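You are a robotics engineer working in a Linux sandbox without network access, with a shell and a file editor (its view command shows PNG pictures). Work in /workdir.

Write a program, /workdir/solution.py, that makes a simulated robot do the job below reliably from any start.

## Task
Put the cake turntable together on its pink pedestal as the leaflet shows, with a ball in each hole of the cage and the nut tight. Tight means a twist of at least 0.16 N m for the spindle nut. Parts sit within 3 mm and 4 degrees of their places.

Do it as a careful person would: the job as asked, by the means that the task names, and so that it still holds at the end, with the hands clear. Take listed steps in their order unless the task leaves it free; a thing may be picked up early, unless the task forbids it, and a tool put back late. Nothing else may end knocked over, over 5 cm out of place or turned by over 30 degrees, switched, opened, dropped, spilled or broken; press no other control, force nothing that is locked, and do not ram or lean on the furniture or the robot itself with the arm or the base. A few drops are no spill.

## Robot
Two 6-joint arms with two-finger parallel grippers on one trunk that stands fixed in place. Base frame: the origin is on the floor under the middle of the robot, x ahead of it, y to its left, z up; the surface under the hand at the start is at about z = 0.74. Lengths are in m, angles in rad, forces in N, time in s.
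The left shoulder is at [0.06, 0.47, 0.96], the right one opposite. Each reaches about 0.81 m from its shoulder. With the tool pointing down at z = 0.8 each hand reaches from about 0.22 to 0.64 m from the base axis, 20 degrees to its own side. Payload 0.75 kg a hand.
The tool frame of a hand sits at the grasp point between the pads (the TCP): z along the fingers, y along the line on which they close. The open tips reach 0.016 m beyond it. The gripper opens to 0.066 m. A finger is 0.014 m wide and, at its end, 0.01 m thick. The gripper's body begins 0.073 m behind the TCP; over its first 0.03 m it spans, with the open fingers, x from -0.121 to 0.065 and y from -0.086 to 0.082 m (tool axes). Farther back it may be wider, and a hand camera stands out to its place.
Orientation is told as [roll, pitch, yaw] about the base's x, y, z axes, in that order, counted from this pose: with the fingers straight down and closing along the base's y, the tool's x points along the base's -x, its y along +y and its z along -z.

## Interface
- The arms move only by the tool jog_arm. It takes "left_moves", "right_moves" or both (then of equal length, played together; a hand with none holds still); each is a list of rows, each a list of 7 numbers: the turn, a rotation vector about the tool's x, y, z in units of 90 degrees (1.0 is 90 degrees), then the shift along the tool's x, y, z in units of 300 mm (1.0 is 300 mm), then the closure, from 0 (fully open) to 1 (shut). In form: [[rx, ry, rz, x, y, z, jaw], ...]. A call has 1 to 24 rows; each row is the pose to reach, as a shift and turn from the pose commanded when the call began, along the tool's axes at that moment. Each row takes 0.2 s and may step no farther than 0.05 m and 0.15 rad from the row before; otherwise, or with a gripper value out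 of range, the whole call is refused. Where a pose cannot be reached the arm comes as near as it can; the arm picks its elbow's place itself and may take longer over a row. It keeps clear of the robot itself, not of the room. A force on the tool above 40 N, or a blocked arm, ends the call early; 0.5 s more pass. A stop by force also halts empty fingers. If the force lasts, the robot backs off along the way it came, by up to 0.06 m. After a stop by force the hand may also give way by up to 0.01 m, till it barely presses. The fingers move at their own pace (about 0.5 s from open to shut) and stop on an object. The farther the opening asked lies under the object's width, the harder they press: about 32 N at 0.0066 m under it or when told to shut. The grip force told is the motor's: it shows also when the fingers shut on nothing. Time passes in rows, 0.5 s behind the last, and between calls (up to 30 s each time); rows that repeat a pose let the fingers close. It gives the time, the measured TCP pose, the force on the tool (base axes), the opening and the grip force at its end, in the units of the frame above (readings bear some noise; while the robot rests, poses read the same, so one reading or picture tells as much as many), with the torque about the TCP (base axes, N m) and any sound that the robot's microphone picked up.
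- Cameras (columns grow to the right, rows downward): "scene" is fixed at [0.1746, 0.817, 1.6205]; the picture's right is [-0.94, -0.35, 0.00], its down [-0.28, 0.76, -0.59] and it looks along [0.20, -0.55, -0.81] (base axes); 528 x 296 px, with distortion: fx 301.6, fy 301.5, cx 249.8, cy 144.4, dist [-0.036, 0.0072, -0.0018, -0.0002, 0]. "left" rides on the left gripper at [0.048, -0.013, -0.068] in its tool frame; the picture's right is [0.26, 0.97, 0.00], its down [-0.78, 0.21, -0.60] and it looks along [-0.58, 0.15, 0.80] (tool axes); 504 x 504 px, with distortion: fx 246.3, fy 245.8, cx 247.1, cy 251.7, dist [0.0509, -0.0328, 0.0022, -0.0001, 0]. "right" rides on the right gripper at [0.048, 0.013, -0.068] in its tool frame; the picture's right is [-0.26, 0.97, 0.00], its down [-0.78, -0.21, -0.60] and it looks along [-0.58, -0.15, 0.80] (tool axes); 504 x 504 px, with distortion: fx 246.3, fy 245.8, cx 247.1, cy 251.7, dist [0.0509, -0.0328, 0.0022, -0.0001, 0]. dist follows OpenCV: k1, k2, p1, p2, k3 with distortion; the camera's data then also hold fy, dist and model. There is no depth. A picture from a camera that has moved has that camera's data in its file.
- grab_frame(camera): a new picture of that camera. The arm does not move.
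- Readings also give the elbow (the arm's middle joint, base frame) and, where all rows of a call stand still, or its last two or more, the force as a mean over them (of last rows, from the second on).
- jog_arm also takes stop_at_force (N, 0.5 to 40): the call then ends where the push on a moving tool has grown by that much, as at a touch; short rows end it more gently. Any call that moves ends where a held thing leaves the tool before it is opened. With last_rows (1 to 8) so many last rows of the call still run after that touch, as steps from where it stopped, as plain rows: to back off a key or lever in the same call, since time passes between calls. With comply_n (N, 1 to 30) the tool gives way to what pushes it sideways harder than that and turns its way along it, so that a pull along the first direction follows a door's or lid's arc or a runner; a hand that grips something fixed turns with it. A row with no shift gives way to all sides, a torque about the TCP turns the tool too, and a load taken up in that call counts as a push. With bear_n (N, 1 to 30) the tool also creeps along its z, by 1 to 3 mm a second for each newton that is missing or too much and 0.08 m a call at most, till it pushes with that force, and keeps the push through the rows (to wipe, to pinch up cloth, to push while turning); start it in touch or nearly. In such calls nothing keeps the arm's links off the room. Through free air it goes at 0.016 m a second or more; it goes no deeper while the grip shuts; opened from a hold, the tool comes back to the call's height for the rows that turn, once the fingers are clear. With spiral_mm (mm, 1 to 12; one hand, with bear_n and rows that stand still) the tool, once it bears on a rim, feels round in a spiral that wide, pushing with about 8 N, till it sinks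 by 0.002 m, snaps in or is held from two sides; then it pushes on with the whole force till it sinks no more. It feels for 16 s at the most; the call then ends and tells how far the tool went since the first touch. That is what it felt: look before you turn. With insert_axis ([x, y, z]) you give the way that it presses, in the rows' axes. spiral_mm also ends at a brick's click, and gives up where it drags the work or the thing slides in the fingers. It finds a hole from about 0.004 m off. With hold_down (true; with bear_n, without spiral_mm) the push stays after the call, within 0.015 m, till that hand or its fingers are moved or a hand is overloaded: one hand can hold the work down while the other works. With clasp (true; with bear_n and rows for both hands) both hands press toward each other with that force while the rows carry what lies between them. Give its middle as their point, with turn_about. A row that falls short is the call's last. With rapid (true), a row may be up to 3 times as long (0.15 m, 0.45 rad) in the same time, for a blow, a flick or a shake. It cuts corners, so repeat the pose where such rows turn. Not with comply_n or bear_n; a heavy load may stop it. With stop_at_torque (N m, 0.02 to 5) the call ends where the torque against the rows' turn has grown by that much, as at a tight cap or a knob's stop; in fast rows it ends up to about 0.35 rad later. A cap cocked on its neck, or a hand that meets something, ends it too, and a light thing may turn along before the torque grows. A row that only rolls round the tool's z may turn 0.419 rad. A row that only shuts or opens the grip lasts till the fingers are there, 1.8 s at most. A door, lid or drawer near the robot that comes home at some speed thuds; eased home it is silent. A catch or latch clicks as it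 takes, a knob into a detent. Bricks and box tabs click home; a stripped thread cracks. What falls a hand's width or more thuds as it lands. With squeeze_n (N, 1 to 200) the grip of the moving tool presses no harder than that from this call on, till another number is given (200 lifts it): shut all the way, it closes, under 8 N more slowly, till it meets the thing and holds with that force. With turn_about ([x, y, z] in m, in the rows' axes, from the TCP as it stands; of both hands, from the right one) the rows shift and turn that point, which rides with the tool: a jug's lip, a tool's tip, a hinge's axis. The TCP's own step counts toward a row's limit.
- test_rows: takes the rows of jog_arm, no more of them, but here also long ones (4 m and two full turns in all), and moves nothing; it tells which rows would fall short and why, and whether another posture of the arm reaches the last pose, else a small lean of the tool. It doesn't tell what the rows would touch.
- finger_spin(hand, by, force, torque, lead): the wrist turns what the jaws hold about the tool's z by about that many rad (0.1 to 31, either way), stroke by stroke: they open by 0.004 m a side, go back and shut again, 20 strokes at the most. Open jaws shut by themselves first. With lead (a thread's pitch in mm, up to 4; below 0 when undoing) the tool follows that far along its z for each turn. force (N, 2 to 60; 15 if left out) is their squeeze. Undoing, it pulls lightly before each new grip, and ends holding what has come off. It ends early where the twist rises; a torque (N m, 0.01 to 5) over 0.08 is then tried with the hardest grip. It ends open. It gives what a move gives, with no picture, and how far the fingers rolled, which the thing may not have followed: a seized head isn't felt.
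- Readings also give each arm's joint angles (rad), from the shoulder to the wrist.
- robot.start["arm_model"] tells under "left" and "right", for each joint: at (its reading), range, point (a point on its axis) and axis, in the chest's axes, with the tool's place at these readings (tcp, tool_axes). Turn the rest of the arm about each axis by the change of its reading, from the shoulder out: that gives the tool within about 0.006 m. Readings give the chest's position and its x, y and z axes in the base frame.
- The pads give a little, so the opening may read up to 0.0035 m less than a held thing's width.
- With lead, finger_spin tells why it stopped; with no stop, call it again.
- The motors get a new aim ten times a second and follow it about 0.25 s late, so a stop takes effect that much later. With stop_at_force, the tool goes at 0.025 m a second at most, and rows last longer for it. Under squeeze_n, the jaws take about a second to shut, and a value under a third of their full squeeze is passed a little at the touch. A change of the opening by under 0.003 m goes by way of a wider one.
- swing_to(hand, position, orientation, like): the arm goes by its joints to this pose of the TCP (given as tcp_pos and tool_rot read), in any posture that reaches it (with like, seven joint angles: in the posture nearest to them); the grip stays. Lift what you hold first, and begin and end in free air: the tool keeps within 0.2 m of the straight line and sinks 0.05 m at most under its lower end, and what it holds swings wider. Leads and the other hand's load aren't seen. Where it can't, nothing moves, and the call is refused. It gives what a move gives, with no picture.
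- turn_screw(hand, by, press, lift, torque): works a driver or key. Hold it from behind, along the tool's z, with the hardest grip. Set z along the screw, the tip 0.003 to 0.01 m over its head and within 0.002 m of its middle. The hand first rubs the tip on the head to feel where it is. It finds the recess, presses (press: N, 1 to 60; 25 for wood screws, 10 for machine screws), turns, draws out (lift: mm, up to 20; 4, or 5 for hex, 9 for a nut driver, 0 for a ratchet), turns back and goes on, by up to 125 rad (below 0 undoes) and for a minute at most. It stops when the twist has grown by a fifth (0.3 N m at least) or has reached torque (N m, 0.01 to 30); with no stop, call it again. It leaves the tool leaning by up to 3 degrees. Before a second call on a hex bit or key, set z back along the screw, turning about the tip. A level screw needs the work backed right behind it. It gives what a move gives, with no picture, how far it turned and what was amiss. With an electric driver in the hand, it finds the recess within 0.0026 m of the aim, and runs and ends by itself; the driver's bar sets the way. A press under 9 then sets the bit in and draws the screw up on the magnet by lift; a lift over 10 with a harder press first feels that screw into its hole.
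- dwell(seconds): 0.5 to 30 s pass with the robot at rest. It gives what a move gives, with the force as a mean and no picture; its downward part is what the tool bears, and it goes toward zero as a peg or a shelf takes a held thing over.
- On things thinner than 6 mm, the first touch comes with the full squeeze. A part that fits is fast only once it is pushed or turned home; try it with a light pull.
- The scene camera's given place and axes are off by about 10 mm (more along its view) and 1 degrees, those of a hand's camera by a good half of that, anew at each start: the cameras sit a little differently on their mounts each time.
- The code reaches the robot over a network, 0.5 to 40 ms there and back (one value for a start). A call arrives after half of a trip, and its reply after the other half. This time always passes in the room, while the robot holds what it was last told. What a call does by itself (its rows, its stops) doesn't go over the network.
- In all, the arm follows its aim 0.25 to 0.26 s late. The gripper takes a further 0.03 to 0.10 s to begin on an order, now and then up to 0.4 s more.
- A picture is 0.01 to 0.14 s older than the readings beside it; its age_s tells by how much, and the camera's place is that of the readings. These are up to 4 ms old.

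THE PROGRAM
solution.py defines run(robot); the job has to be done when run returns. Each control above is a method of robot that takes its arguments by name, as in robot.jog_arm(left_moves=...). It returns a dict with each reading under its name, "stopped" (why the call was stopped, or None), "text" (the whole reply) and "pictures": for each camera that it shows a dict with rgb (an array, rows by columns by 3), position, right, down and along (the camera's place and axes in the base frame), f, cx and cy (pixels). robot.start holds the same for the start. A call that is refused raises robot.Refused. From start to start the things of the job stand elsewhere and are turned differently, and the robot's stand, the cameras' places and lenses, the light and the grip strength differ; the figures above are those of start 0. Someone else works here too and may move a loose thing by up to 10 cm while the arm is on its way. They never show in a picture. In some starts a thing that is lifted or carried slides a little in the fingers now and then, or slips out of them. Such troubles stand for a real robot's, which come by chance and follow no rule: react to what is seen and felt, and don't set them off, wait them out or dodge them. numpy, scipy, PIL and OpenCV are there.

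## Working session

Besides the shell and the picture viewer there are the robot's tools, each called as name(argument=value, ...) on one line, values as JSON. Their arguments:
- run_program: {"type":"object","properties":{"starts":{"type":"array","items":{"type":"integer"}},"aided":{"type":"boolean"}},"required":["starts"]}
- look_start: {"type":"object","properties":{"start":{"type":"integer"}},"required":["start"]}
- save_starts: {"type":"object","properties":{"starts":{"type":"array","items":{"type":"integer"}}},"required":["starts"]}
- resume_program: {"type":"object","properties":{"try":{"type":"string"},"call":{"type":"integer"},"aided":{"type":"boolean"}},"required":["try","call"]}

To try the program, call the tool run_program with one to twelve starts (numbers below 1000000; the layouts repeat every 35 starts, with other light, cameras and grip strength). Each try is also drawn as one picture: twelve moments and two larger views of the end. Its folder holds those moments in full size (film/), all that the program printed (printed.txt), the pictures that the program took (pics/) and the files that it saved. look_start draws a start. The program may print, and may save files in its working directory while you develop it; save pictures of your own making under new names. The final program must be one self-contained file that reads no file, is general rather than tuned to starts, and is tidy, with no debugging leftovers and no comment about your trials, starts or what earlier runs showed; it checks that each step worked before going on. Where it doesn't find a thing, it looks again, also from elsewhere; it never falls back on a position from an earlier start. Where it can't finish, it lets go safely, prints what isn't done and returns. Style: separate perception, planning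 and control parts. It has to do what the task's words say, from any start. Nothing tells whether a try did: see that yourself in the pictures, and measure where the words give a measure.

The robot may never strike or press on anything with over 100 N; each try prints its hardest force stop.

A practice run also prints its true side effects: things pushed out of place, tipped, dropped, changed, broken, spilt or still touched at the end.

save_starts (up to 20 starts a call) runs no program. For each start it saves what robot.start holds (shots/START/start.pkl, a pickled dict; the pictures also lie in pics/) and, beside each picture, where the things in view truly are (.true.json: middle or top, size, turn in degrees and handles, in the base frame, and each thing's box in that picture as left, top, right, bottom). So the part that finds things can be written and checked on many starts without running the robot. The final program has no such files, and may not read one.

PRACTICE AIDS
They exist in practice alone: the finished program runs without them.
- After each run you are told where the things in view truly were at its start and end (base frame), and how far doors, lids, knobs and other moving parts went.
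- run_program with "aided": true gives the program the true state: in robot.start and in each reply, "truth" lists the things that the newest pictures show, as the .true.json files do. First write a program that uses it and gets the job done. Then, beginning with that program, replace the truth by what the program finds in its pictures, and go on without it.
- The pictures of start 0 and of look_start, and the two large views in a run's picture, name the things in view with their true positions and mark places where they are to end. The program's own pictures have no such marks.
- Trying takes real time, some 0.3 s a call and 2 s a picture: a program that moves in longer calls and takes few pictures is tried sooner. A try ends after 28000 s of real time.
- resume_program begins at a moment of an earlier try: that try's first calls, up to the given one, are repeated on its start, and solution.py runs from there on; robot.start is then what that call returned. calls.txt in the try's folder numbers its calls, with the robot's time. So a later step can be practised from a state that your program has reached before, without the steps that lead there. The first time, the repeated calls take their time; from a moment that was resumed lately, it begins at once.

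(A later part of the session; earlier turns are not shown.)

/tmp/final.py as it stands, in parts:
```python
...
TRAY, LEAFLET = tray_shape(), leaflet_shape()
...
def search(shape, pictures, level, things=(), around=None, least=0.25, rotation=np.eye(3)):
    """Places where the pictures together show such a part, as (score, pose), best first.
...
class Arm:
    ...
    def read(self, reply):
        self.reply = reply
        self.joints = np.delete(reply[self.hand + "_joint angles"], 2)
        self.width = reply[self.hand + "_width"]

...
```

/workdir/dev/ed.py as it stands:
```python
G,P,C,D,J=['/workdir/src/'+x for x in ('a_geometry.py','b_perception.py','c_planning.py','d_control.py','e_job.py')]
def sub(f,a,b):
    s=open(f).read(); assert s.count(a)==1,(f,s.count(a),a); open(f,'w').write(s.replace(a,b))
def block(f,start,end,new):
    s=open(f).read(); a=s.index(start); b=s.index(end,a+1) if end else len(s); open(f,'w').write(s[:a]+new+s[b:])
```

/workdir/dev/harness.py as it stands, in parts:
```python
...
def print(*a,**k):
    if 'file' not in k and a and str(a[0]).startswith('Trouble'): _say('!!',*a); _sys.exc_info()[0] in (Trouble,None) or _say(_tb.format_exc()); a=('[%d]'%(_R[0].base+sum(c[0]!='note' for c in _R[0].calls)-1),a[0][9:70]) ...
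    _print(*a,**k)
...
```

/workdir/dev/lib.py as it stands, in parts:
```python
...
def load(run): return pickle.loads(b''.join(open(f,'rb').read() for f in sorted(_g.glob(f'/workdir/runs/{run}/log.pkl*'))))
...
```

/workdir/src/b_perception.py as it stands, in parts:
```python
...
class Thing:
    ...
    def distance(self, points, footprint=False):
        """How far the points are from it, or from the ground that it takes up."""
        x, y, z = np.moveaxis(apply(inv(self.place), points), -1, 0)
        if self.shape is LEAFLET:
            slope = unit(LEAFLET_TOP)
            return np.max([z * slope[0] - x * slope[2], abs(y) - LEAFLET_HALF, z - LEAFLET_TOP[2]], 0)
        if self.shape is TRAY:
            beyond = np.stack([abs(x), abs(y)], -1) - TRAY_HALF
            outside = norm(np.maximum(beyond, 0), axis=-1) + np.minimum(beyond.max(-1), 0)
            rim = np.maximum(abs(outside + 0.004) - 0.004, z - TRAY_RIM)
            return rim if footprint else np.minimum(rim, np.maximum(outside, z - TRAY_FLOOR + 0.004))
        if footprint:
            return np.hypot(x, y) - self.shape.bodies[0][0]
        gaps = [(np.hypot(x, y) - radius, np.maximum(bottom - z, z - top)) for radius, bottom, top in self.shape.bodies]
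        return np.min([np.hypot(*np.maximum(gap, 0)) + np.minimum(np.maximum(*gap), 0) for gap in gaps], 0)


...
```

View /workdir/runs/044_start254/film.png

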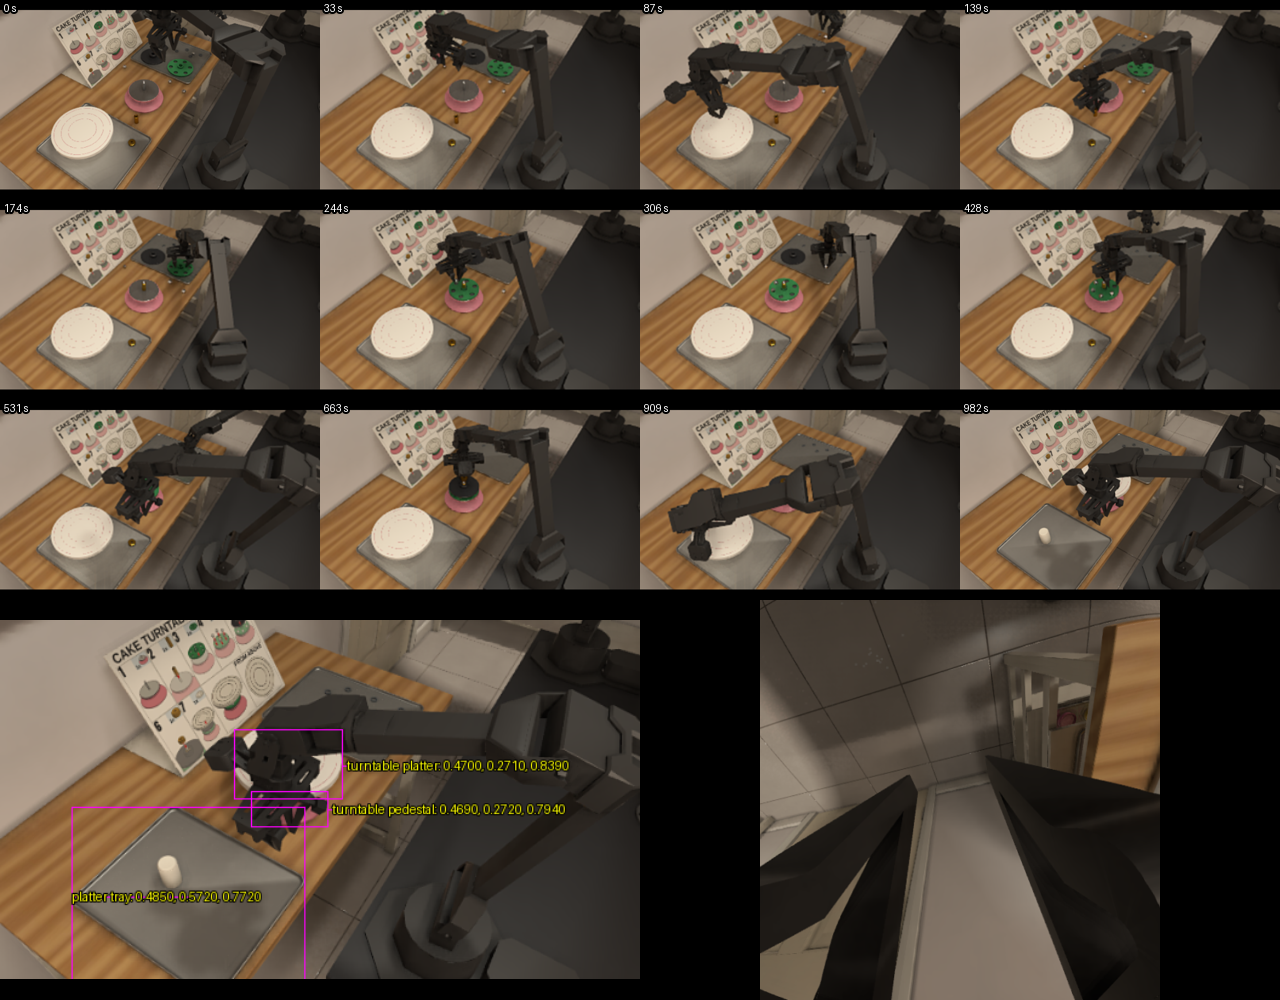

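```bash
cd /workdir; export OMP_NUM_THREADS=1 OPENBLAS_NUM_THREADS=1; ls shots | head -50 | tr '\n' ' '; ls shots/9 shots/9/pics; cat > /tmp/lf.py <<'EOF'
import glob,json,re,os,numpy as np
truth={}
for f in glob.glob('shots/*/pics/*.true.json'):
    s=int(f.split('/')[1])%35
    d=json.load(open(f)); d=d if isinstance(d,list) else d.get('things',d)
    for t in d:
        if 'leaflet' in str(t.get('name',t)): truth[s]=t.get('middle')
print(len(truth))
for f in sorted(glob.glob('runs/0[34]*_start*/dev.txt')):
    s=int(re.search(r'start(\d+)',f).group(1))
    m=re.search(r'\d+ leaflet \[(.*?)\]',open(f).read()[:3000])
    if 'STEP 0' not in open(f).read()[:100]: continue
    if not m: print(f,'NO LEAFLET'); continue
    p=np.array(eval(m.group(1)))
    t=truth.get(s%35)
    e=None if t is None else np.round(p[:2]-[t[0]*1e3-96.5,t[1]*1e3])
    if e is None or abs(e).max()>15: print(f,s%35,p,e)
EOF
python3 /tmp/lf.py
```

```text
0 1 10 11 12 13 14 15 16 17 18 19 2 20 21 22 23 24 25 26 27 28 29 3 30 31 32 33 34 4 5 6 7 8 9 shots/9:
pics
start.pkl

shots/9/pics:
000_left.json
000_left.png
000_left.true.json
000_right.json
000_right.png
000_right.true.json
000_scene.json
000_scene.png
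000_scene.true.json
14
runs/031_start171/dev.txt 31 [647.4 268.7 740. ] None
runs/031_start172/dev.txt 32 [647.5 308.9 740. ] None
runs/031_start174/dev.txt 34 [656.3 295.8 740. ] None
runs/031_start176/dev.txt 1 [652.4 269.9 740. ] None
runs/031_start177/dev.txt 2 [650.2 298.8 740. ] None
runs/031_start179/dev.txt 4 [648.7 302.1 740. ] None
runs/031_start189/dev.txt 14 [652.9 337.1 740. ] None
runs/031_start191/dev.txt 16 [651.9 211.5 740. ] None
runs/031_start192/dev.txt 17 [649.3  58.6 740. ] None
runs/031_start199/dev.txt 24 [660.7 221.1 740. ] None
runs/035_start210/dev.txt 0 [656.5 267.1 740. ] None
runs/035_start211/dev.txt 1 [653.8 269.7 740. ] None
runs/035_start212/dev.txt 2 [655.4 304.7 740. ] None
runs/035_start213/dev.txt 3 [703.5 334.5 740. ] None
runs/035_start214/dev.txt 4 [649.2 302.7 740. ] None
runs/035_start215/dev.txt 5 [652.  223.6 740. ] None
runs/035_start216/dev.txt 6 [703.4  98.2 740. ] None
runs/035_start217/dev.txt 7 [699.6 118.1 740. ] None
runs/035_start218/dev.txt 8 [593.7 165.5 740. ] None
runs/035_start219/dev.txt 9 [705.7 139.4 740. ] None
runs/035_start220/dev.txt 10 [649.5 197.2 740. ] None
runs/035_start221/dev.txt 11 [655.6 263.8 740. ] None
runs/037_start222/dev.txt 12 [701.5 160.6 740. ] None
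runs/037_start223/dev.txt 13 [700.5 218.5 740. ] None
runs/037_start224/dev.txt 14 [653.  325.6 740. ] None
runs/037_start225/dev.txt 15 [653.4 268.9 740. ] None
runs/037_start226/dev.txt 16 [651.4 212.5 740. ] None
runs/037_start227/dev.txt 17 [649.5  59.5 740.1] None
runs/037_start228/dev.txt 18 [653.4 206.  740. ] None
runs/037_start229/dev.txt 19 [645.5 270.8 740. ] None
runs/037_start230/dev.txt 20 [704.1 160.6 740.1] None
runs/037_start231/dev.txt 21 [702.6 270.5 740.1] None
runs/037_start232/dev.txt 22 [654.4 283.7 740. ] None
runs/037_start233/dev.txt 23 [655.6 213.8 740. ] None
runs/043_start234/dev.txt 24 [661.5 221.5 740. ] None
runs/043_start235/dev.txt 25 [661.5 249.5 740. ] None
runs/043_start236/dev.txt 26 [658.9 328.3 740.1] None
runs/043_start237/dev.txt 27 [649.1 361.2 740. ] None
runs/043_start238/dev.txt 28 [651.7  54.2 740. ] None
runs/043_start239/dev.txt 29 [662.2 149.2 740. ] None
runs/043_start240/dev.txt 30 [649.7 163.8 740. ] None
runs/043_start241/dev.txt 31 [646.4 268.4 740. ] None
runs/043_start242/dev.txt 32 [647.7 311.3 740. ] None
runs/043_start243/dev.txt 33 [651.  173.6 740.1] None
runs/043_start244/dev.txt 34 [655.8 296.1 740. ] None
runs/043_start245/dev.txt 0 [657.5 266.  740. ] None
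runs/044_start246/dev.txt 1 [653.2 270.7 740. ] None
runs/044_start247/dev.txt 2 [655.4 304.9 740. ] None
runs/044_start248/dev.txt 3 [704.1 338.2 740. ] None
runs/044_start249/dev.txt 4 [650.5 300.2 740. ] None
runs/044_start250/dev.txt 5 [651.3 223.3 740. ] None
runs/044_start251/dev.txt 6 [703.5  97.6 740. ] None
runs/044_start252/dev.txt 7 [699.  115.1 740.1] None
runs/044_start253/dev.txt 8 [595.  165.2 740. ] None
runs/044_start254/dev.txt 9 [705.3 140.2 740. ] None
runs/044_start255/dev.txt 10 [650.4 198.4 740.1] None
runs/044_start256/dev.txt 11 [657.4 265.7 740. ] None
runs/044_start257/dev.txt 12 [703.8 161.  740. ] None
```

```bash
cd /workdir; awk '/STEP 12/,/STEP 13/' runs/044_start256/dev.txt | grep -v "fit nut" | cut -c1-150 | awk '!/roll/ || (++n%4==1)' | head -120
```

```text
326 STEP 12 starting the nut
328   l move [341.5, 412.3, 813.2] lean 0.00 miss [-1.9, 0.8, -1.5] w 44.4 
330   l move [340.6, 412.7, 783.2] lean 0.00 miss [-0.9, 0.3, 0.0] w 44.4 
332   l move [341.2, 412.9, 766.6] lean 0.00 miss [-2.5, 0.4, -1.1] w 44.4 
333   l move [341.2, 412.9, 758.3] lean 0.00 miss [-0.6, 0.2, -0.1] w 44.4 
334   l jaw 0 w 26.3 32.9 
335   l move [341.2, 412.9, 798.3] lean 0.00 miss [0.7, -0.5, 1.2] w 26.3 
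337   l move [438.6, 252.6, 897.9] lean 0.00 miss [-2.2, 0.7, -0.8] w 26.3 
338   held nut [-0.3, -0.0, 18.4] [-32.1, -23.4, -999.2] at [436.6, 254.6, 879.2] [4.3, 32.7]
338   fit turntable [438.1, 252.0, 741.3] moved [-0.5, -0.6, 0.4] tilt [5.2, -14.3] 0.93 119
339   l move [438.8, 250.1, 880.6] lean 0.00 miss [-1.0, 0.4, 0.1] w 26.3 
340   held nut [-0.2, 0.2, 18.2] [-40.5, -43.0, -998.3] at [438.2, 250.9, 862.9] [6.4, 55.6]
340   fit turntable [437.8, 251.9, 741.0] moved [-0.8, 1.2, -0.2] tilt [5.9, -13.1] 0.886 109
341   l move [438.6, 250.2, 873.2] lean 0.00 miss [-0.8, 0.3, 0.0] w 26.3 
342   l move [438.6, 250.2, 870.2] lean 0.00 miss [-0.7, -0.2, -2.0] w 26.3 
343   l move [438.6, 250.2, 863.4] lean 0.00 miss [0.9, -1.1, 3.0] w 26.3 
344   nudge [-0.0, -0.0, -5.0] [440.3, 248.6, 865.7]
345   roll 2.482 -> 2.498 wind 0.15 0.13 [440.5, 247.5, 866.2] w 26.3 
349   roll 1.550 -> 1.560 wind 0.11 0.0 [438.4, 245.1, 865.3] w 26.3 
353   roll 0.695 -> 0.709 wind 0.14 0.08 [437.8, 244.1, 865.3] w 26.3 
357   roll -0.087 -> -0.075 wind 0.12 0.05 [437.8, 243.9, 865.6] w 26.3 
361   roll -0.933 -> -0.923 wind 0.11 0.08 [438.2, 243.3, 865.6] w 26.3 
365   roll -1.859 -> -1.847 wind 0.12 0.04 [437.9, 244.3, 865.3] w 26.3 
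369   roll -2.700 -> -2.690 wind 0.11 0.06 [438.2, 244.1, 865.3] w 26.3 
371   nudge [0.0, 0.0, 4.0] [438.0, 244.2, 864.8]
372   held nut [-0.5, 0.6, 17.7] [-35.3, -52.8, -998.0] at [438.2, 243.6, 848.1] [-40.3, 65.6]
372   fit turntable [438.2, 251.5, 741.1] moved [-0.2, 0.8, 0.1] tilt [4.7, -3.2] 0.904 103
373 !! Trouble: the nut has not caught the thread.
374   l move [438.6, 250.2, 902.4] lean 0.00 miss [-1.6, 1.2, -2.0] w 26.3 
375   l move [439.2, 250.7, 897.8] lean 0.00 miss [-1.1, -0.4, 0.4] w 26.3 
376   held nut [-0.2, 0.5, 17.3] [-32.9, -68.0, -997.1] at [438.1, 250.5, 881.5] [35.5, 60.2]
376   fit turntable [438.4, 251.9, 741.0] moved [-0.2, 0.7, -0.1] tilt [4.6, -15.4] 0.866 110
377   l move [439.2, 250.1, 879.3] lean 0.00 miss [-1.0, 0.1, -0.9] w 26.3 
378   held nut [-0.1, 0.4, 17.3] [-37.3, -66.3, -997.1] at [438.6, 250.3, 861.7] [30.5, 63.7]
378   fit turntable [438.2, 251.6, 740.9] moved [-0.7, 1.2, -0.1] tilt [3.9, -13.0] 0.879 109
379   l move [438.8, 250.1, 872.2] lean 0.00 miss [-0.5, 0.0, 0.9] w 26.3 
380   l move [438.8, 250.1, 869.2] lean 0.00 miss [-0.5, 0.1, -0.0] w 26.3 
381   l move [438.8, 250.1, 862.4] lean 0.00 miss [0.2, -0.4, 3.3] w 26.3 
382   nudge [-0.0, -0.0, -5.0] [440.5, 248.8, 865.7]
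384   roll 2.209 -> 2.217 wind 0.08 0.02 [440.5, 246.0, 865.7] w 26.3 
388   roll 1.262 -> 1.276 wind 0.13 0.06 [439.1, 244.1, 864.8] w 26.3 
392   roll 0.356 -> 0.367 wind 0.11 0.07 [439.0, 243.8, 864.8] w 26.3 
396   roll -0.605 -> -0.597 wind 0.09 0.16 [439.0, 243.1, 864.8] w 26.3 
400   roll -1.581 -> -1.576 wind 0.06 0.03 [439.2, 242.6, 864.8] w 26.3 
404   roll -2.520 -> -2.512 wind 0.09 0.06 [438.4, 242.6, 864.9] w 26.3 
407   nudge [0.0, 0.0, 4.0] [438.4, 242.6, 864.9]
408   held nut [-0.3, 0.6, 16.7] [-38.7, -68.5, -996.9] at [438.3, 242.0, 848.2] [-40.0, 87.4]
408   fit turntable [438.4, 251.6, 741.0] moved [-0.1, 1.2, 0.1] tilt [2.7, -3.7] 0.871 101
409 !! Trouble: the nut has not caught the thread.
410   l move [438.8, 250.1, 901.4] lean 0.00 miss [-1.8, 0.3, 0.3] w 26.6 
412   l move [341.2, 412.9, 798.3] lean 0.00 miss [-1.9, 0.0, -0.8] w 26.6 
413   l move [341.2, 412.9, 758.3] lean 0.00 miss [-2.7, 1.5, -0.8] w 26.6 
414   l jaw 0.044 w 43.7 0.0 
415   l move [341.2, 412.9, 798.3] lean 0.00 miss [-1.5, 1.1, 1.2] w 43.7 
416   l move [341.2, 412.9, 813.3] lean 0.00 miss [-1.5, 0.5, 0.1] w 43.7 
418   l move [339.9, 414.5, 783.5] lean 0.00 miss [-2.5, -0.5, -0.5] w 43.7 
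420   l move [339.7, 414.6, 766.9] lean 0.00 miss [-2.3, 1.0, -0.6] w 43.7 
421   l move [339.7, 414.6, 758.6] lean 0.00 miss [-1.8, 0.6, -1.4] w 43.7 
422   l move [339.7, 414.6, 774.6] lean 0.00 miss [0.2, 0.8, 1.9] w 43.7 
423   l move [339.7, 414.6, 764.6] lean 0.00 miss [-0.4, 0.9, -0.3] w 43.7 
424   l move [339.7, 414.6, 758.6] lean 0.00 miss [-0.4, 0.9, -0.3] w 43.7 
425   l jaw 0 w 26.6 33.3 
426   l move [339.7, 414.6, 798.6] lean 0.00 miss [3.2, -1.2, 2.9] w 26.6 
428   l move [438.2, 252.0, 898.2] lean 0.00 miss [-1.5, 2.0, -1.0] w 26.6 
429   held nut [0.0, -0.2, 18.1] [-33.7, -13.5, -999.3] at [437.0, 254.3, 879.4] [-1.1, 29.4]
429   fit turntable [437.1, 253.3, 741.3] moved [-1.6, 2.0, 0.3] tilt [-2.5, -11.3] 0.859 110
430   l move [436.8, 251.9, 880.4] lean 0.00 miss [0.3, 0.4, 0.7] w 26.6 
431   held nut [0.2, 0.0, 17.8] [-48.0, -22.5, -998.6] at [437.3, 251.8, 863.3] [-10.3, 51.5]
431   fit turntable [437.0, 253.1, 741.2] moved [0.1, 0.9, -0.1] tilt [-2.2, -8.8] 0.867 104
432   l move [436.8, 252.1, 873.0] lean 0.00 miss [-0.5, 0.7, -0.4] w 26.6 
433   l move [436.8, 252.1, 870.0] lean 0.00 miss [-0.5, 0.7, -0.6] w 26.6 
434   l move [436.8, 252.1, 863.2] lean 0.00 miss [0.0, 0.4, 2.0] w 26.6 
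435   nudge [-0.0, -0.0, -5.0] [437.4, 252.6, 863.7]
436   roll 2.478 -> 2.494 wind 0.10 0.07 [436.8, 252.9, 861.5] w 26.2 
440   roll 1.465 -> 1.478 wind 0.08 0.09 [436.7, 253.0, 860.6] w 26.2 
444   roll 0.455 -> 0.471 wind 0.10 0.11 [436.7, 253.0, 860.6] w 26.2 
448   roll -0.561 -> -0.552 wind 0.05 0.08 [436.7, 253.0, 860.6] w 26.2 
452   roll -1.492 -> -1.478 wind 0.08 0.02 [436.5, 252.8, 860.6] w 26.2 
456   roll -2.521 -> -2.517 wind 0.01 -0.03 [436.9, 252.9, 860.2] w 26.2 
459   nudge [0.0, 0.0, 4.0] [437.1, 253.3, 860.4]
460   held nut [-0.1, 0.1, 16.7] [-69.1, -13.2, -997.5] at [436.6, 252.7, 843.8] [-68.1, 16.3]
460   fit turntable [437.2, 252.5, 741.2] moved [0.4, 0.3, -0.0] tilt [-1.7, 2.0] 0.855 94
461   l jaw 0.044 w 44.3 0.1 
462   l move [436.7, 252.1, 907.2] lean 0.00 miss [-2.3, 0.7, 0.2] w 44.3 
463   fit turntable [437.5, 252.3, 741.1] moved [0.5, -0.4, -0.1] tilt [-0.8, 1.2] 0.854 111
463 cpu 2.816
463 STEP 13 tightening the nut
```

```bash
cd /workdir; export OMP_NUM_THREADS=1 OPENBLAS_NUM_THREADS=1; cat > /tmp/e2.py <<'EOF'
from ed import *
sub(P, "            return np.hypot(x, y) - self.shape.bodies[0][0]\n", "            return np.hypot(x, y) - self.shape.radius\n")
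EOF
PYTHONPATH=dev:$PYTHONPATH python3 /tmp/e2.py; cat dev/dry2.py; time python3 dev/dry2.py - 0 2>&1 | tail -40 | cut -c1-200
```

```text
from dry import *
def quick(s,what,seed):
    T=full_world(s)
    if T is None: return None
    tag=disturb(T,what,np.random.default_rng([s,seed])) if what else ''
    if what and not tag: return None
    room=Room(); room.things=T; h=FH(room); t0=time.process_time(); ch=h.left.chain
    try:
        h.log.append(' '+tag+'d%.3f'%norm((room.on_axis(0)-ch.shoulder)[:2])); h.bring_stack_nearer()
        for sh,rest in ((BUSH,RACE),(CAGE,RACE),*[(BALL,i) for i in range(6)],(DISC,DISC_SEAT),(NUT,NUT_START)):
            if not room.loose(sh): continue
            t=h.locate(sh)
            for k in range(2):
                arms=sorted(h.arms,key=lambda a:norm(a.chain.shoulder-t.spot))
                if any(np.isfinite(best_grasp(a.chain,sh,t.spot,room.besides(t),LEANS,SLIDES if sh is BALL else (0.,))[0]) for a in arms): break
                h.log.append(' blocked %s %s'%(sh.name,t.spot[:2].round(2))); h.clear_way(t)
            spot=room.pocket(rest)+.0062*UP if sh is BALL else room.on_axis(rest)
            if not any(np.isfinite(best_grasp(a.chain,sh,spot,room.besides(t))[0]) for a in h.arms): h.log.append(' !! noplace '+sh.name)
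            if sh is NUT and not ch.reaches(grasp_pose(NUT,spot+.022*UP,nut_attitude(ch,spot,STROKE))): h.log.append(' !! nut reach')
            t.place,t.fitted=pose(spot),True
        if what in ('pedestal','platter'):
            P=room.loose(PLATTER)[0]; O=room.besides(P); side,b,dip,depth=best_rim_grasp(ch,P.spot,room.on_axis(HUB_TOP),SKIRT+P.spot[2]-floor_at(P.spot,O),O); h.log.append(' P%.2f'%dip)
    except Trouble as e: h.log.append(' !! '+str(e))
    return '%d/%d'%(s,seed)+''.join(h.log)+' %.0fs'%(time.process_time()-t0)
if __name__=='__main__':
    what=sys.argv[1] if sys.argv[1]!='-' else None
    for seed in eval(sys.argv[2]):
        for s in [int(a) for a in sys.argv[3:]] or range(35):
            r=quick(s,what,seed)
            if r: print(r,flush=True)
Traceback (most recent call last):
  File "/workdir/dev/dry2.py", line 27, in <module>
    for seed in eval(sys.argv[2]):
                ~~~~^^^^^^^^^^^^^
TypeError: 'int' object is not iterable
real	0m1.997s
user	0m0.645s
sys	0m0.089s
```

```bash
cd /workdir; export OMP_NUM_THREADS=1 OPENBLAS_NUM_THREADS=1; cat dev/dry.py; time python3 dev/dry2.py - [0] 2>&1 | tail -40 | cut -c1-200 | tr '\n' ';'
```

```text
from t22 import *
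import sys
from multiprocessing import Pool
def full_world(s,rng=None):
    L=layout(s); g=lambda n:[t for t in L if t['name']==n]; T=[]
    T.append(Thing(PEDESTAL,pose(np.r_[g('turntable pedestal')[0]['centre'][:2],TABLE]),True))
    w=world(s)
    if w is None: return None
    T+=[t for t in w[0] if t.shape in (TRAY,POST,LEAFLET,PLATTER)]
    for n,sh in (('brass bush',BUSH),('ball cage',CAGE),('steel ball',BALL),('bearing disc',DISC),('spindle nut',NUT)):
        for t in g(n):
            p=np.r_[t['centre'][:2],0]; p[2]=floor_at(p,T); T.append(Thing(sh,pose(p)))
    return T
class FArm:
    def __init__(s,hand):
        s.hand=hand; sg=-1 if hand=='left' else 1; s.chain=Kinematics([.06,-sg*.47,.96],sg); s.tool=pose([.32,-sg*.5,.97],attitude(0)); s.width=.04
    def move(s,*t,**k):
        for x in t:
            if s.chain.joints_for(x) is None: raise Trouble('reach')
        s.tool=t[-1]
lean=lambda t:np.arccos(min(1,-t[2,2]))
class FH(Hands):
    def __init__(s,room): s.left,s.right=s.arms=[FArm('left'),FArm('right')]; s.room,s.load,s.last_seen,s.log,s.searches=room,None,{},[],0
    def check_stack(s,p): pass
    def view(s,arm,tool): s.travel(arm,tool)
    def take(s,arm,thing,tool):
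        g=GRIPS[thing.shape]; arm.width=g.opening; s.travel(arm,shifted(tool,(thing.shape.height-g.height+.045)*UP))
        s.room.things.remove(thing); s.load=Load(arm,thing,(lambda h:thing.shape.turned_over(h) if h[2,2]>0 else h)(inv(tool)@thing.place),[],[]); arm.move(shifted(tool,.04*UP)); arm.width=g.width
        s.log.append('%s%d%s'%(arm.hand[0],round(lean(tool)*10),'^'*int(thing.lying and tool[2,0]>0)))
    def put(s,spot,up,fitted,rot=None):
        arm=s.load.arm; tool=s.placing(spot,rot); s.travel(arm,shifted(tool,up*UP)); t=s.load.thing; s.load=None; t.place=pose(spot); t.fitted=fitted; s.room.things.append(t); arm.tool=shifted(tool,.045*UP)
        if t.shape is BALL and lean(tool)>.25: s.log.append('/%d'%round(lean(tool)*10))
    def set_down(s,spot): s.put(spot,.035,False); s.log.append('>')
    def slide_stack(s,by):
        room=s.room; handle=next(filter(None,map(room.built_in,(NUT,DISC,BUSH,PEDESTAL)))); c,tool=best_grasp(s.left.chain,handle.shape,handle.spot,room.besides(handle))
        if tool is None: raise Trouble('no hold')
        s.log.append(' pull[%s %.0f %.1f]'%(handle.shape.name,norm(by)*1e3,c)); room.move_stack(room.on_axis(0)+by)
    def set_platter_aside(s): raise Trouble('platter aside')
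def disturb(T,what,rng):
    ts=[t for t in T if t.shape.name==what]
    if not ts: return ''
    t=ts[rng.integers(len(ts))]; O=[o for o in T if o is not t]
    for _ in range(200):
        a=rng.uniform(0,7); by=rng.uniform(.05,.1)*np.array([np.cos(a),np.sin(a),0]); p=t.spot+by; p[2]=floor_at(p,T)
        if t.shape is PEDESTAL and p[2]>TABLE: continue
        if not(.26<p[0]<.66): continue
        if min(o.distance(p+.004*UP,o.shape is not PLATTER or t.shape is PEDESTAL)-(.076 if o.shape is PLATTER and t.shape is PEDESTAL else 0) for o in O)>t.shape.radius+.01 and all(norm((o.spot-p)[:2])>.115+t.shape.radius for o in O if o.shape is PLATTER):
            t.place=pose(p); return f'{what} {p[:2].round(2)} '
    return ''
def dry(s,what=None,seed=0):
    T=full_world(s)
    if T is None: return f'{s} -'
    tag=disturb(T,what,np.random.default_rng([s,seed])) if what else ''
    if what and not tag: return f'{s} -'
    room=Room(); room.things=T; h=FH(room); t0=time.process_time()
    try:
        h.log.append(' '+tag+'d%.3f'%norm((room.on_axis(0)-h.left.chain.shoulder)[:2])); h.bring_stack_nearer()
        for sh,rest in ((BUSH,RACE),(CAGE,RACE),*[(BALL,i) for i in range(6)],(DISC,DISC_SEAT),(NUT,NUT_START)):
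            h.log.append(' '+sh.name[0].upper()+':' if sh is not BALL else ' ')
            if not room.loose(sh): h.log.append('?'); continue
            if sh is BALL: h.fetch(sh,room.pocket(rest)+.0062*UP); h.put(room.pocket(rest)+.0062*UP,.04,True); T[-1].place=pose(room.pocket(rest))
            elif sh is NUT: h.fetch(sh,room.on_axis(rest),[h.left],[0.]); h.put(room.on_axis(rest),.033,True,nut_attitude(h.left.chain,room.on_axis(NUT_START),STROKE))
            else: h.fetch(sh,room.on_axis(rest)); h.put(room.on_axis(rest),THREAD_TOP-rest+.03,True)
        P=room.loose(PLATTER)[0]; ch=h.left.chain; O=room.besides(P); side,b,dip,depth=best_rim_grasp(ch,P.spot,room.on_axis(HUB_TOP),SKIRT+P.spot[2]-floor_at(P.spot,O),O)
        c,b2=best_platter_placing(ch,hanging(depth),room.on_axis(HUB_TOP),side,O)
        h.log.append(' P:%d dip%.2f d%.0f c%.1f t%.1f'%(side,dip,depth*1e3,c,b2-ch.heading_to(room.on_axis(0))))
        for dr in (0,.06):
            held=hanging(depth); held=held@pose(RIM)@pose(rotation=rot_y(dr))@inv(pose(RIM)); c,b2=best_platter_placing(ch,held,room.on_axis(HUB_TOP),side,O)
            route(ch,platter_hold(held,np.r_[P.spot[:2],room.on_axis(HUB_TOP)[2]],-.04,b,O),within_reach(ch,platter_hold(held,room.on_axis(HUB_TOP),-.04,b2,O)),np.vstack([BODY,apply(held,surface_points(PLATTER))]),O); h.log.append(' ok%.1f'%c)
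    except Trouble as e: h.log.append(' !! '+str(e))
    return '%d %.2f'%(s,norm((room.on_axis(0)-h.left.chain.shoulder)[:2]))+''.join(h.log)+' %.0fs'%(time.process_time()-t0)
if __name__=='__main__':
    what=sys.argv[1] if sys.argv[1]!='-' else None
    for seed in eval(sys.argv[2]):
        for s in [int(a) for a in sys.argv[3:]] or range(35): print(seed,dry(s,what,seed),flush=True)
0/0 d0.350 2s;1/0 d0.387 2s;2/0 d0.424 1s;3/0 d0.470 2s;4/0 d0.334 1s;5/0 d0.538 2s;6/0 d0.517 2s;7/0 d0.535 2s;8/0 d0.430 2s;9/0 d0.454 2s;10/0 d0.512 2s;11/0 d0.432 2s;12/0 d0.495 2s;13/0 d0.535 2s;14/0 d0.384 2s;15/0 d0.464 1s;16/0 d0.476 2s;17/0 d0.501 2s;18/0 d0.500 1s;19/0 d0.461 2s;20/0 d0.585 pull[pedestal 35 0.1] 2s;21/0 d0.569 1s;22/0 d0.356 2s;23/0 d0.448 2s;24/0 d0.392 2s;25/0 d0.492 2s;26/0 d0.373 2s;27/0 d0.441 2s;28/0 d0.481 2s;29/0 d0.475 3s;30/0 d0.467 2s;31/0 d0.424 2s;32/0 d0.473 2s;33/0 d0.526 2s;34/0 d0.456 2s;
real	1m4.330s
user	1m3.967s
sys	0m0.080s
```

```bash
cd /workdir; export OMP_NUM_THREADS=1 OPENBLAS_NUM_THREADS=1; time timeout 570 python3 dev/dry.py - [0] 2>&1 | cut -c1-170
```

```text
0 0 0.35 d0.350 B:l0 C:l0 l0 l1 r0>l0 r0>l0 r1>l0 r2>l0 D:l5>l0 N:l0 P:-1 dip0.25 d42 c0.5 t-0.9 ok0.5 ok0.6 22s
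0 1 0.39 d0.387 B:l0 C:l1 l0 l0 l2 l3 r0>l0 r0>l0 D:r6>l0 N:l0>l0 P:-1 dip0.35 d42 c0.4 t-0.8 ok0.4 ok0.6 22s
0 2 0.42 d0.424 B:l0 C:l0 l0 l0 l0 r0>l0 r0>l0 r0>l0 D:l3 N:l0 P:-1 dip0.50 d31 c0.5 t-0.7 ok0.5 ok0.6 11s
0 3 0.47 d0.470 B:l0 C:l0 l0 l0 l3 r0>l0 r6>l0 r0>l0 D:l5>l0 N:l0 P:-1 dip0.25 d42 c0.3 t-0.7 ok0.3 ok0.4 19s
0 4 0.33 d0.334 B:l0 C:l0 l0 r0>l0 r0>l0 r0>l0 r0>l0 r0>l0 D:r4>l0 N:l0 P:-1 dip0.25 d42 c0.4 t-1.0 ok0.4 ok0.6 26s
0 5 0.54 d0.538 B:l0 C:l4 l0 l0 r0>l2 r0>l2 r0>l2 r0>l2 D:r3>l0 N:l0 P:-1 dip0.35 d42 c0.3 t-0.5 ok0.3 ok0.4 28s
0 6 0.52 d0.517 B:l0 C:l6 l2>l1 r4>l0 l0 l0 r2>l0 ? D:r3>l0 N:l0 P:-1 dip0.35 d42 c0.3 t-0.6 ok0.3 ok0.5 18s
0 7 0.54 d0.535 B:l3 C:r6 r6>l0 l6>l2 l0 r0>l0 r0>l0 r0>l0 D:r6 N:l0 P:-1 dip0.45 d25 c0.5 t-0.6 ok0.5 ok0.7 24s
0 8 0.43 d0.430 B:l0 C:l2 l3 r0>l1 r0>l1 r0>l1 r0>l1 r0>l1 D:r1>l3 N:l0 P:-1 dip0.35 d42 c0.4 t-0.7 ok0.4 ok0.6 25s
0 9 0.45 d0.454 B:l0 C:l2 l0 l0 l6>l0 r0>l0 r0>l0 r0>l0 D:l6>l1 N:l0 P:-1 dip0.25 d42 c0.4 t-0.5 ok0.4 ok0.5 21s
0 10 0.51 d0.512 B:l1 C:l4 l0 l0 r0>l2 r0>l2 r0>l2 r0>l2 D:r2>l4 N:l0 P:-1 dip0.35 d42 c0.3 t-0.6 ok0.3 ok0.4 26s
0 11 0.43 d0.432 B:l0 C:l0 l0 l0 r2>l0 r5>l0 r2>l0 r0>l0 D:l5>l0 N:l0 P:-1 dip0.35 d42 c0.3 t-0.7 ok0.3 ok0.4 24s
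0 12 0.50 d0.495 B:l0 C:l5 l6>r0>l0 r1>l0 r3>l0 l0 r0>l0 r0>l0 D:r4>l5 N:l0 P:-1 dip0.25 d42 c0.3 t-0.6 ok0.3 ok0.4 29s
0 13 0.53 d0.535 B:l0 C:l3 l0 r0>l1 r2>l1 r3>l1 r6>l1 r0>l1 D:r6>l0 N:l0 P:-1 dip0.25 d42 c0.3 t-0.5 ok0.3 ok0.4 30s
0 14 0.38 d0.384 B:l0 C:l0 l0 r0>l0 r0>l0 r3>l0 r0>l0 r0>l0 D:l5>l0 N:l0>l0 P:-1 dip0.35 d42 c0.4 t-0.8 ok0.4 ok0.6 27s
0 15 0.46 d0.464 B:l0 C:l0 r0>l0 r0>l0 r6>l0 r0>l0 r0>l0 r0>l0 D:l4>l0 N:l0 P:-1 dip0.50 d31 c0.4 t-0.7 ok0.4 ok0.6 17s
0 16 0.48 d0.476 B:l1 C:l2 l1 l2 l0 r0>l0 r1>l0 r0>l0 D:r4>l2 N:l0 P:-1 dip0.50 d31 c0.4 t-0.7 ok0.4 ok0.6 16s
0 17 0.50 d0.501 B:l4 C:r3 r0>l0 r5>l0 r0>l1 r0 r0 r0 D:r3 N:l0 P:-1 dip0.35 d42 c0.3 t-0.6 ok0.3 ok0.5 33s
0 18 0.50 d0.500 B:? C:l2 l0 r0>l0 r0>l0 r0>l0 r0>l0 r0>l0 D:r4>l1 N:l0 P:-1 dip0.50 d31 c0.4 t-0.6 ok0.4 ok0.5 15s
0 19 0.46 d0.461 B:l0 C:l0 l3 l0 l0 r2>l0 r0>l0 r0>l0 D:l5>l1 N:l0 P:-1 dip0.35 d42 c0.3 t-0.7 ok0.3 ok0.4 21s
0 20 0.55 d0.585 pull[pedestal 35 0.1] B:l0 C:l4 l0 r4>l0 r0>l0 r0>l0 r0>l0 r0>l0 D:r4>l5 N:l0 P:-1 dip0.35 d42 c0.2 t-0.5 ok0.2 ok0.3 32s
0 21 0.57 d0.569 B:l1 C:l2 l0 l0 r2>l0 r2>l0 r0>l0 r0>l0 D:l6>l1 N:l0 P:-1 dip0.50 d31 c0.3 t-0.5 ok0.3 ok0.5 25s
0 22 0.36 d0.356 B:l0 C:l0 l0 l1 l4>l0 r0>l0 r2>l0 r0>l0 D:l5>l0 N:l0 P:-1 dip0.50 d31 c0.5 t-0.9 ok0.5 ok0.6 14s
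0 23 0.45 d0.448 B:l0 C:l2 l0 r0>l0 r0>l0 r1>l0 r0>l0 r0>l0 D:r4>l2 N:l1>l0 P:-1 dip0.50 d31 c0.5 t-0.7 ok0.5 ok0.6 21s
0 24 0.39 d0.392 B:l0 C:l1 l0 l2 r3>l0 r3>l0 r0>l0 r0>l0 D:l5>l0 N:? P:-1 dip0.45 d25 c0.7 t-0.8 ok0.7 ok0.8 15s
real	9m30.013s
user	9m29.174s
sys	0m0.089s
```

```bash
cd /workdir; cat src/*.py > solution.py; cd /tmp && python3 -c "import sys; sys.path.insert(0,'/workdir'); import solution"; cd /workdir
```

```text
(no output)
```

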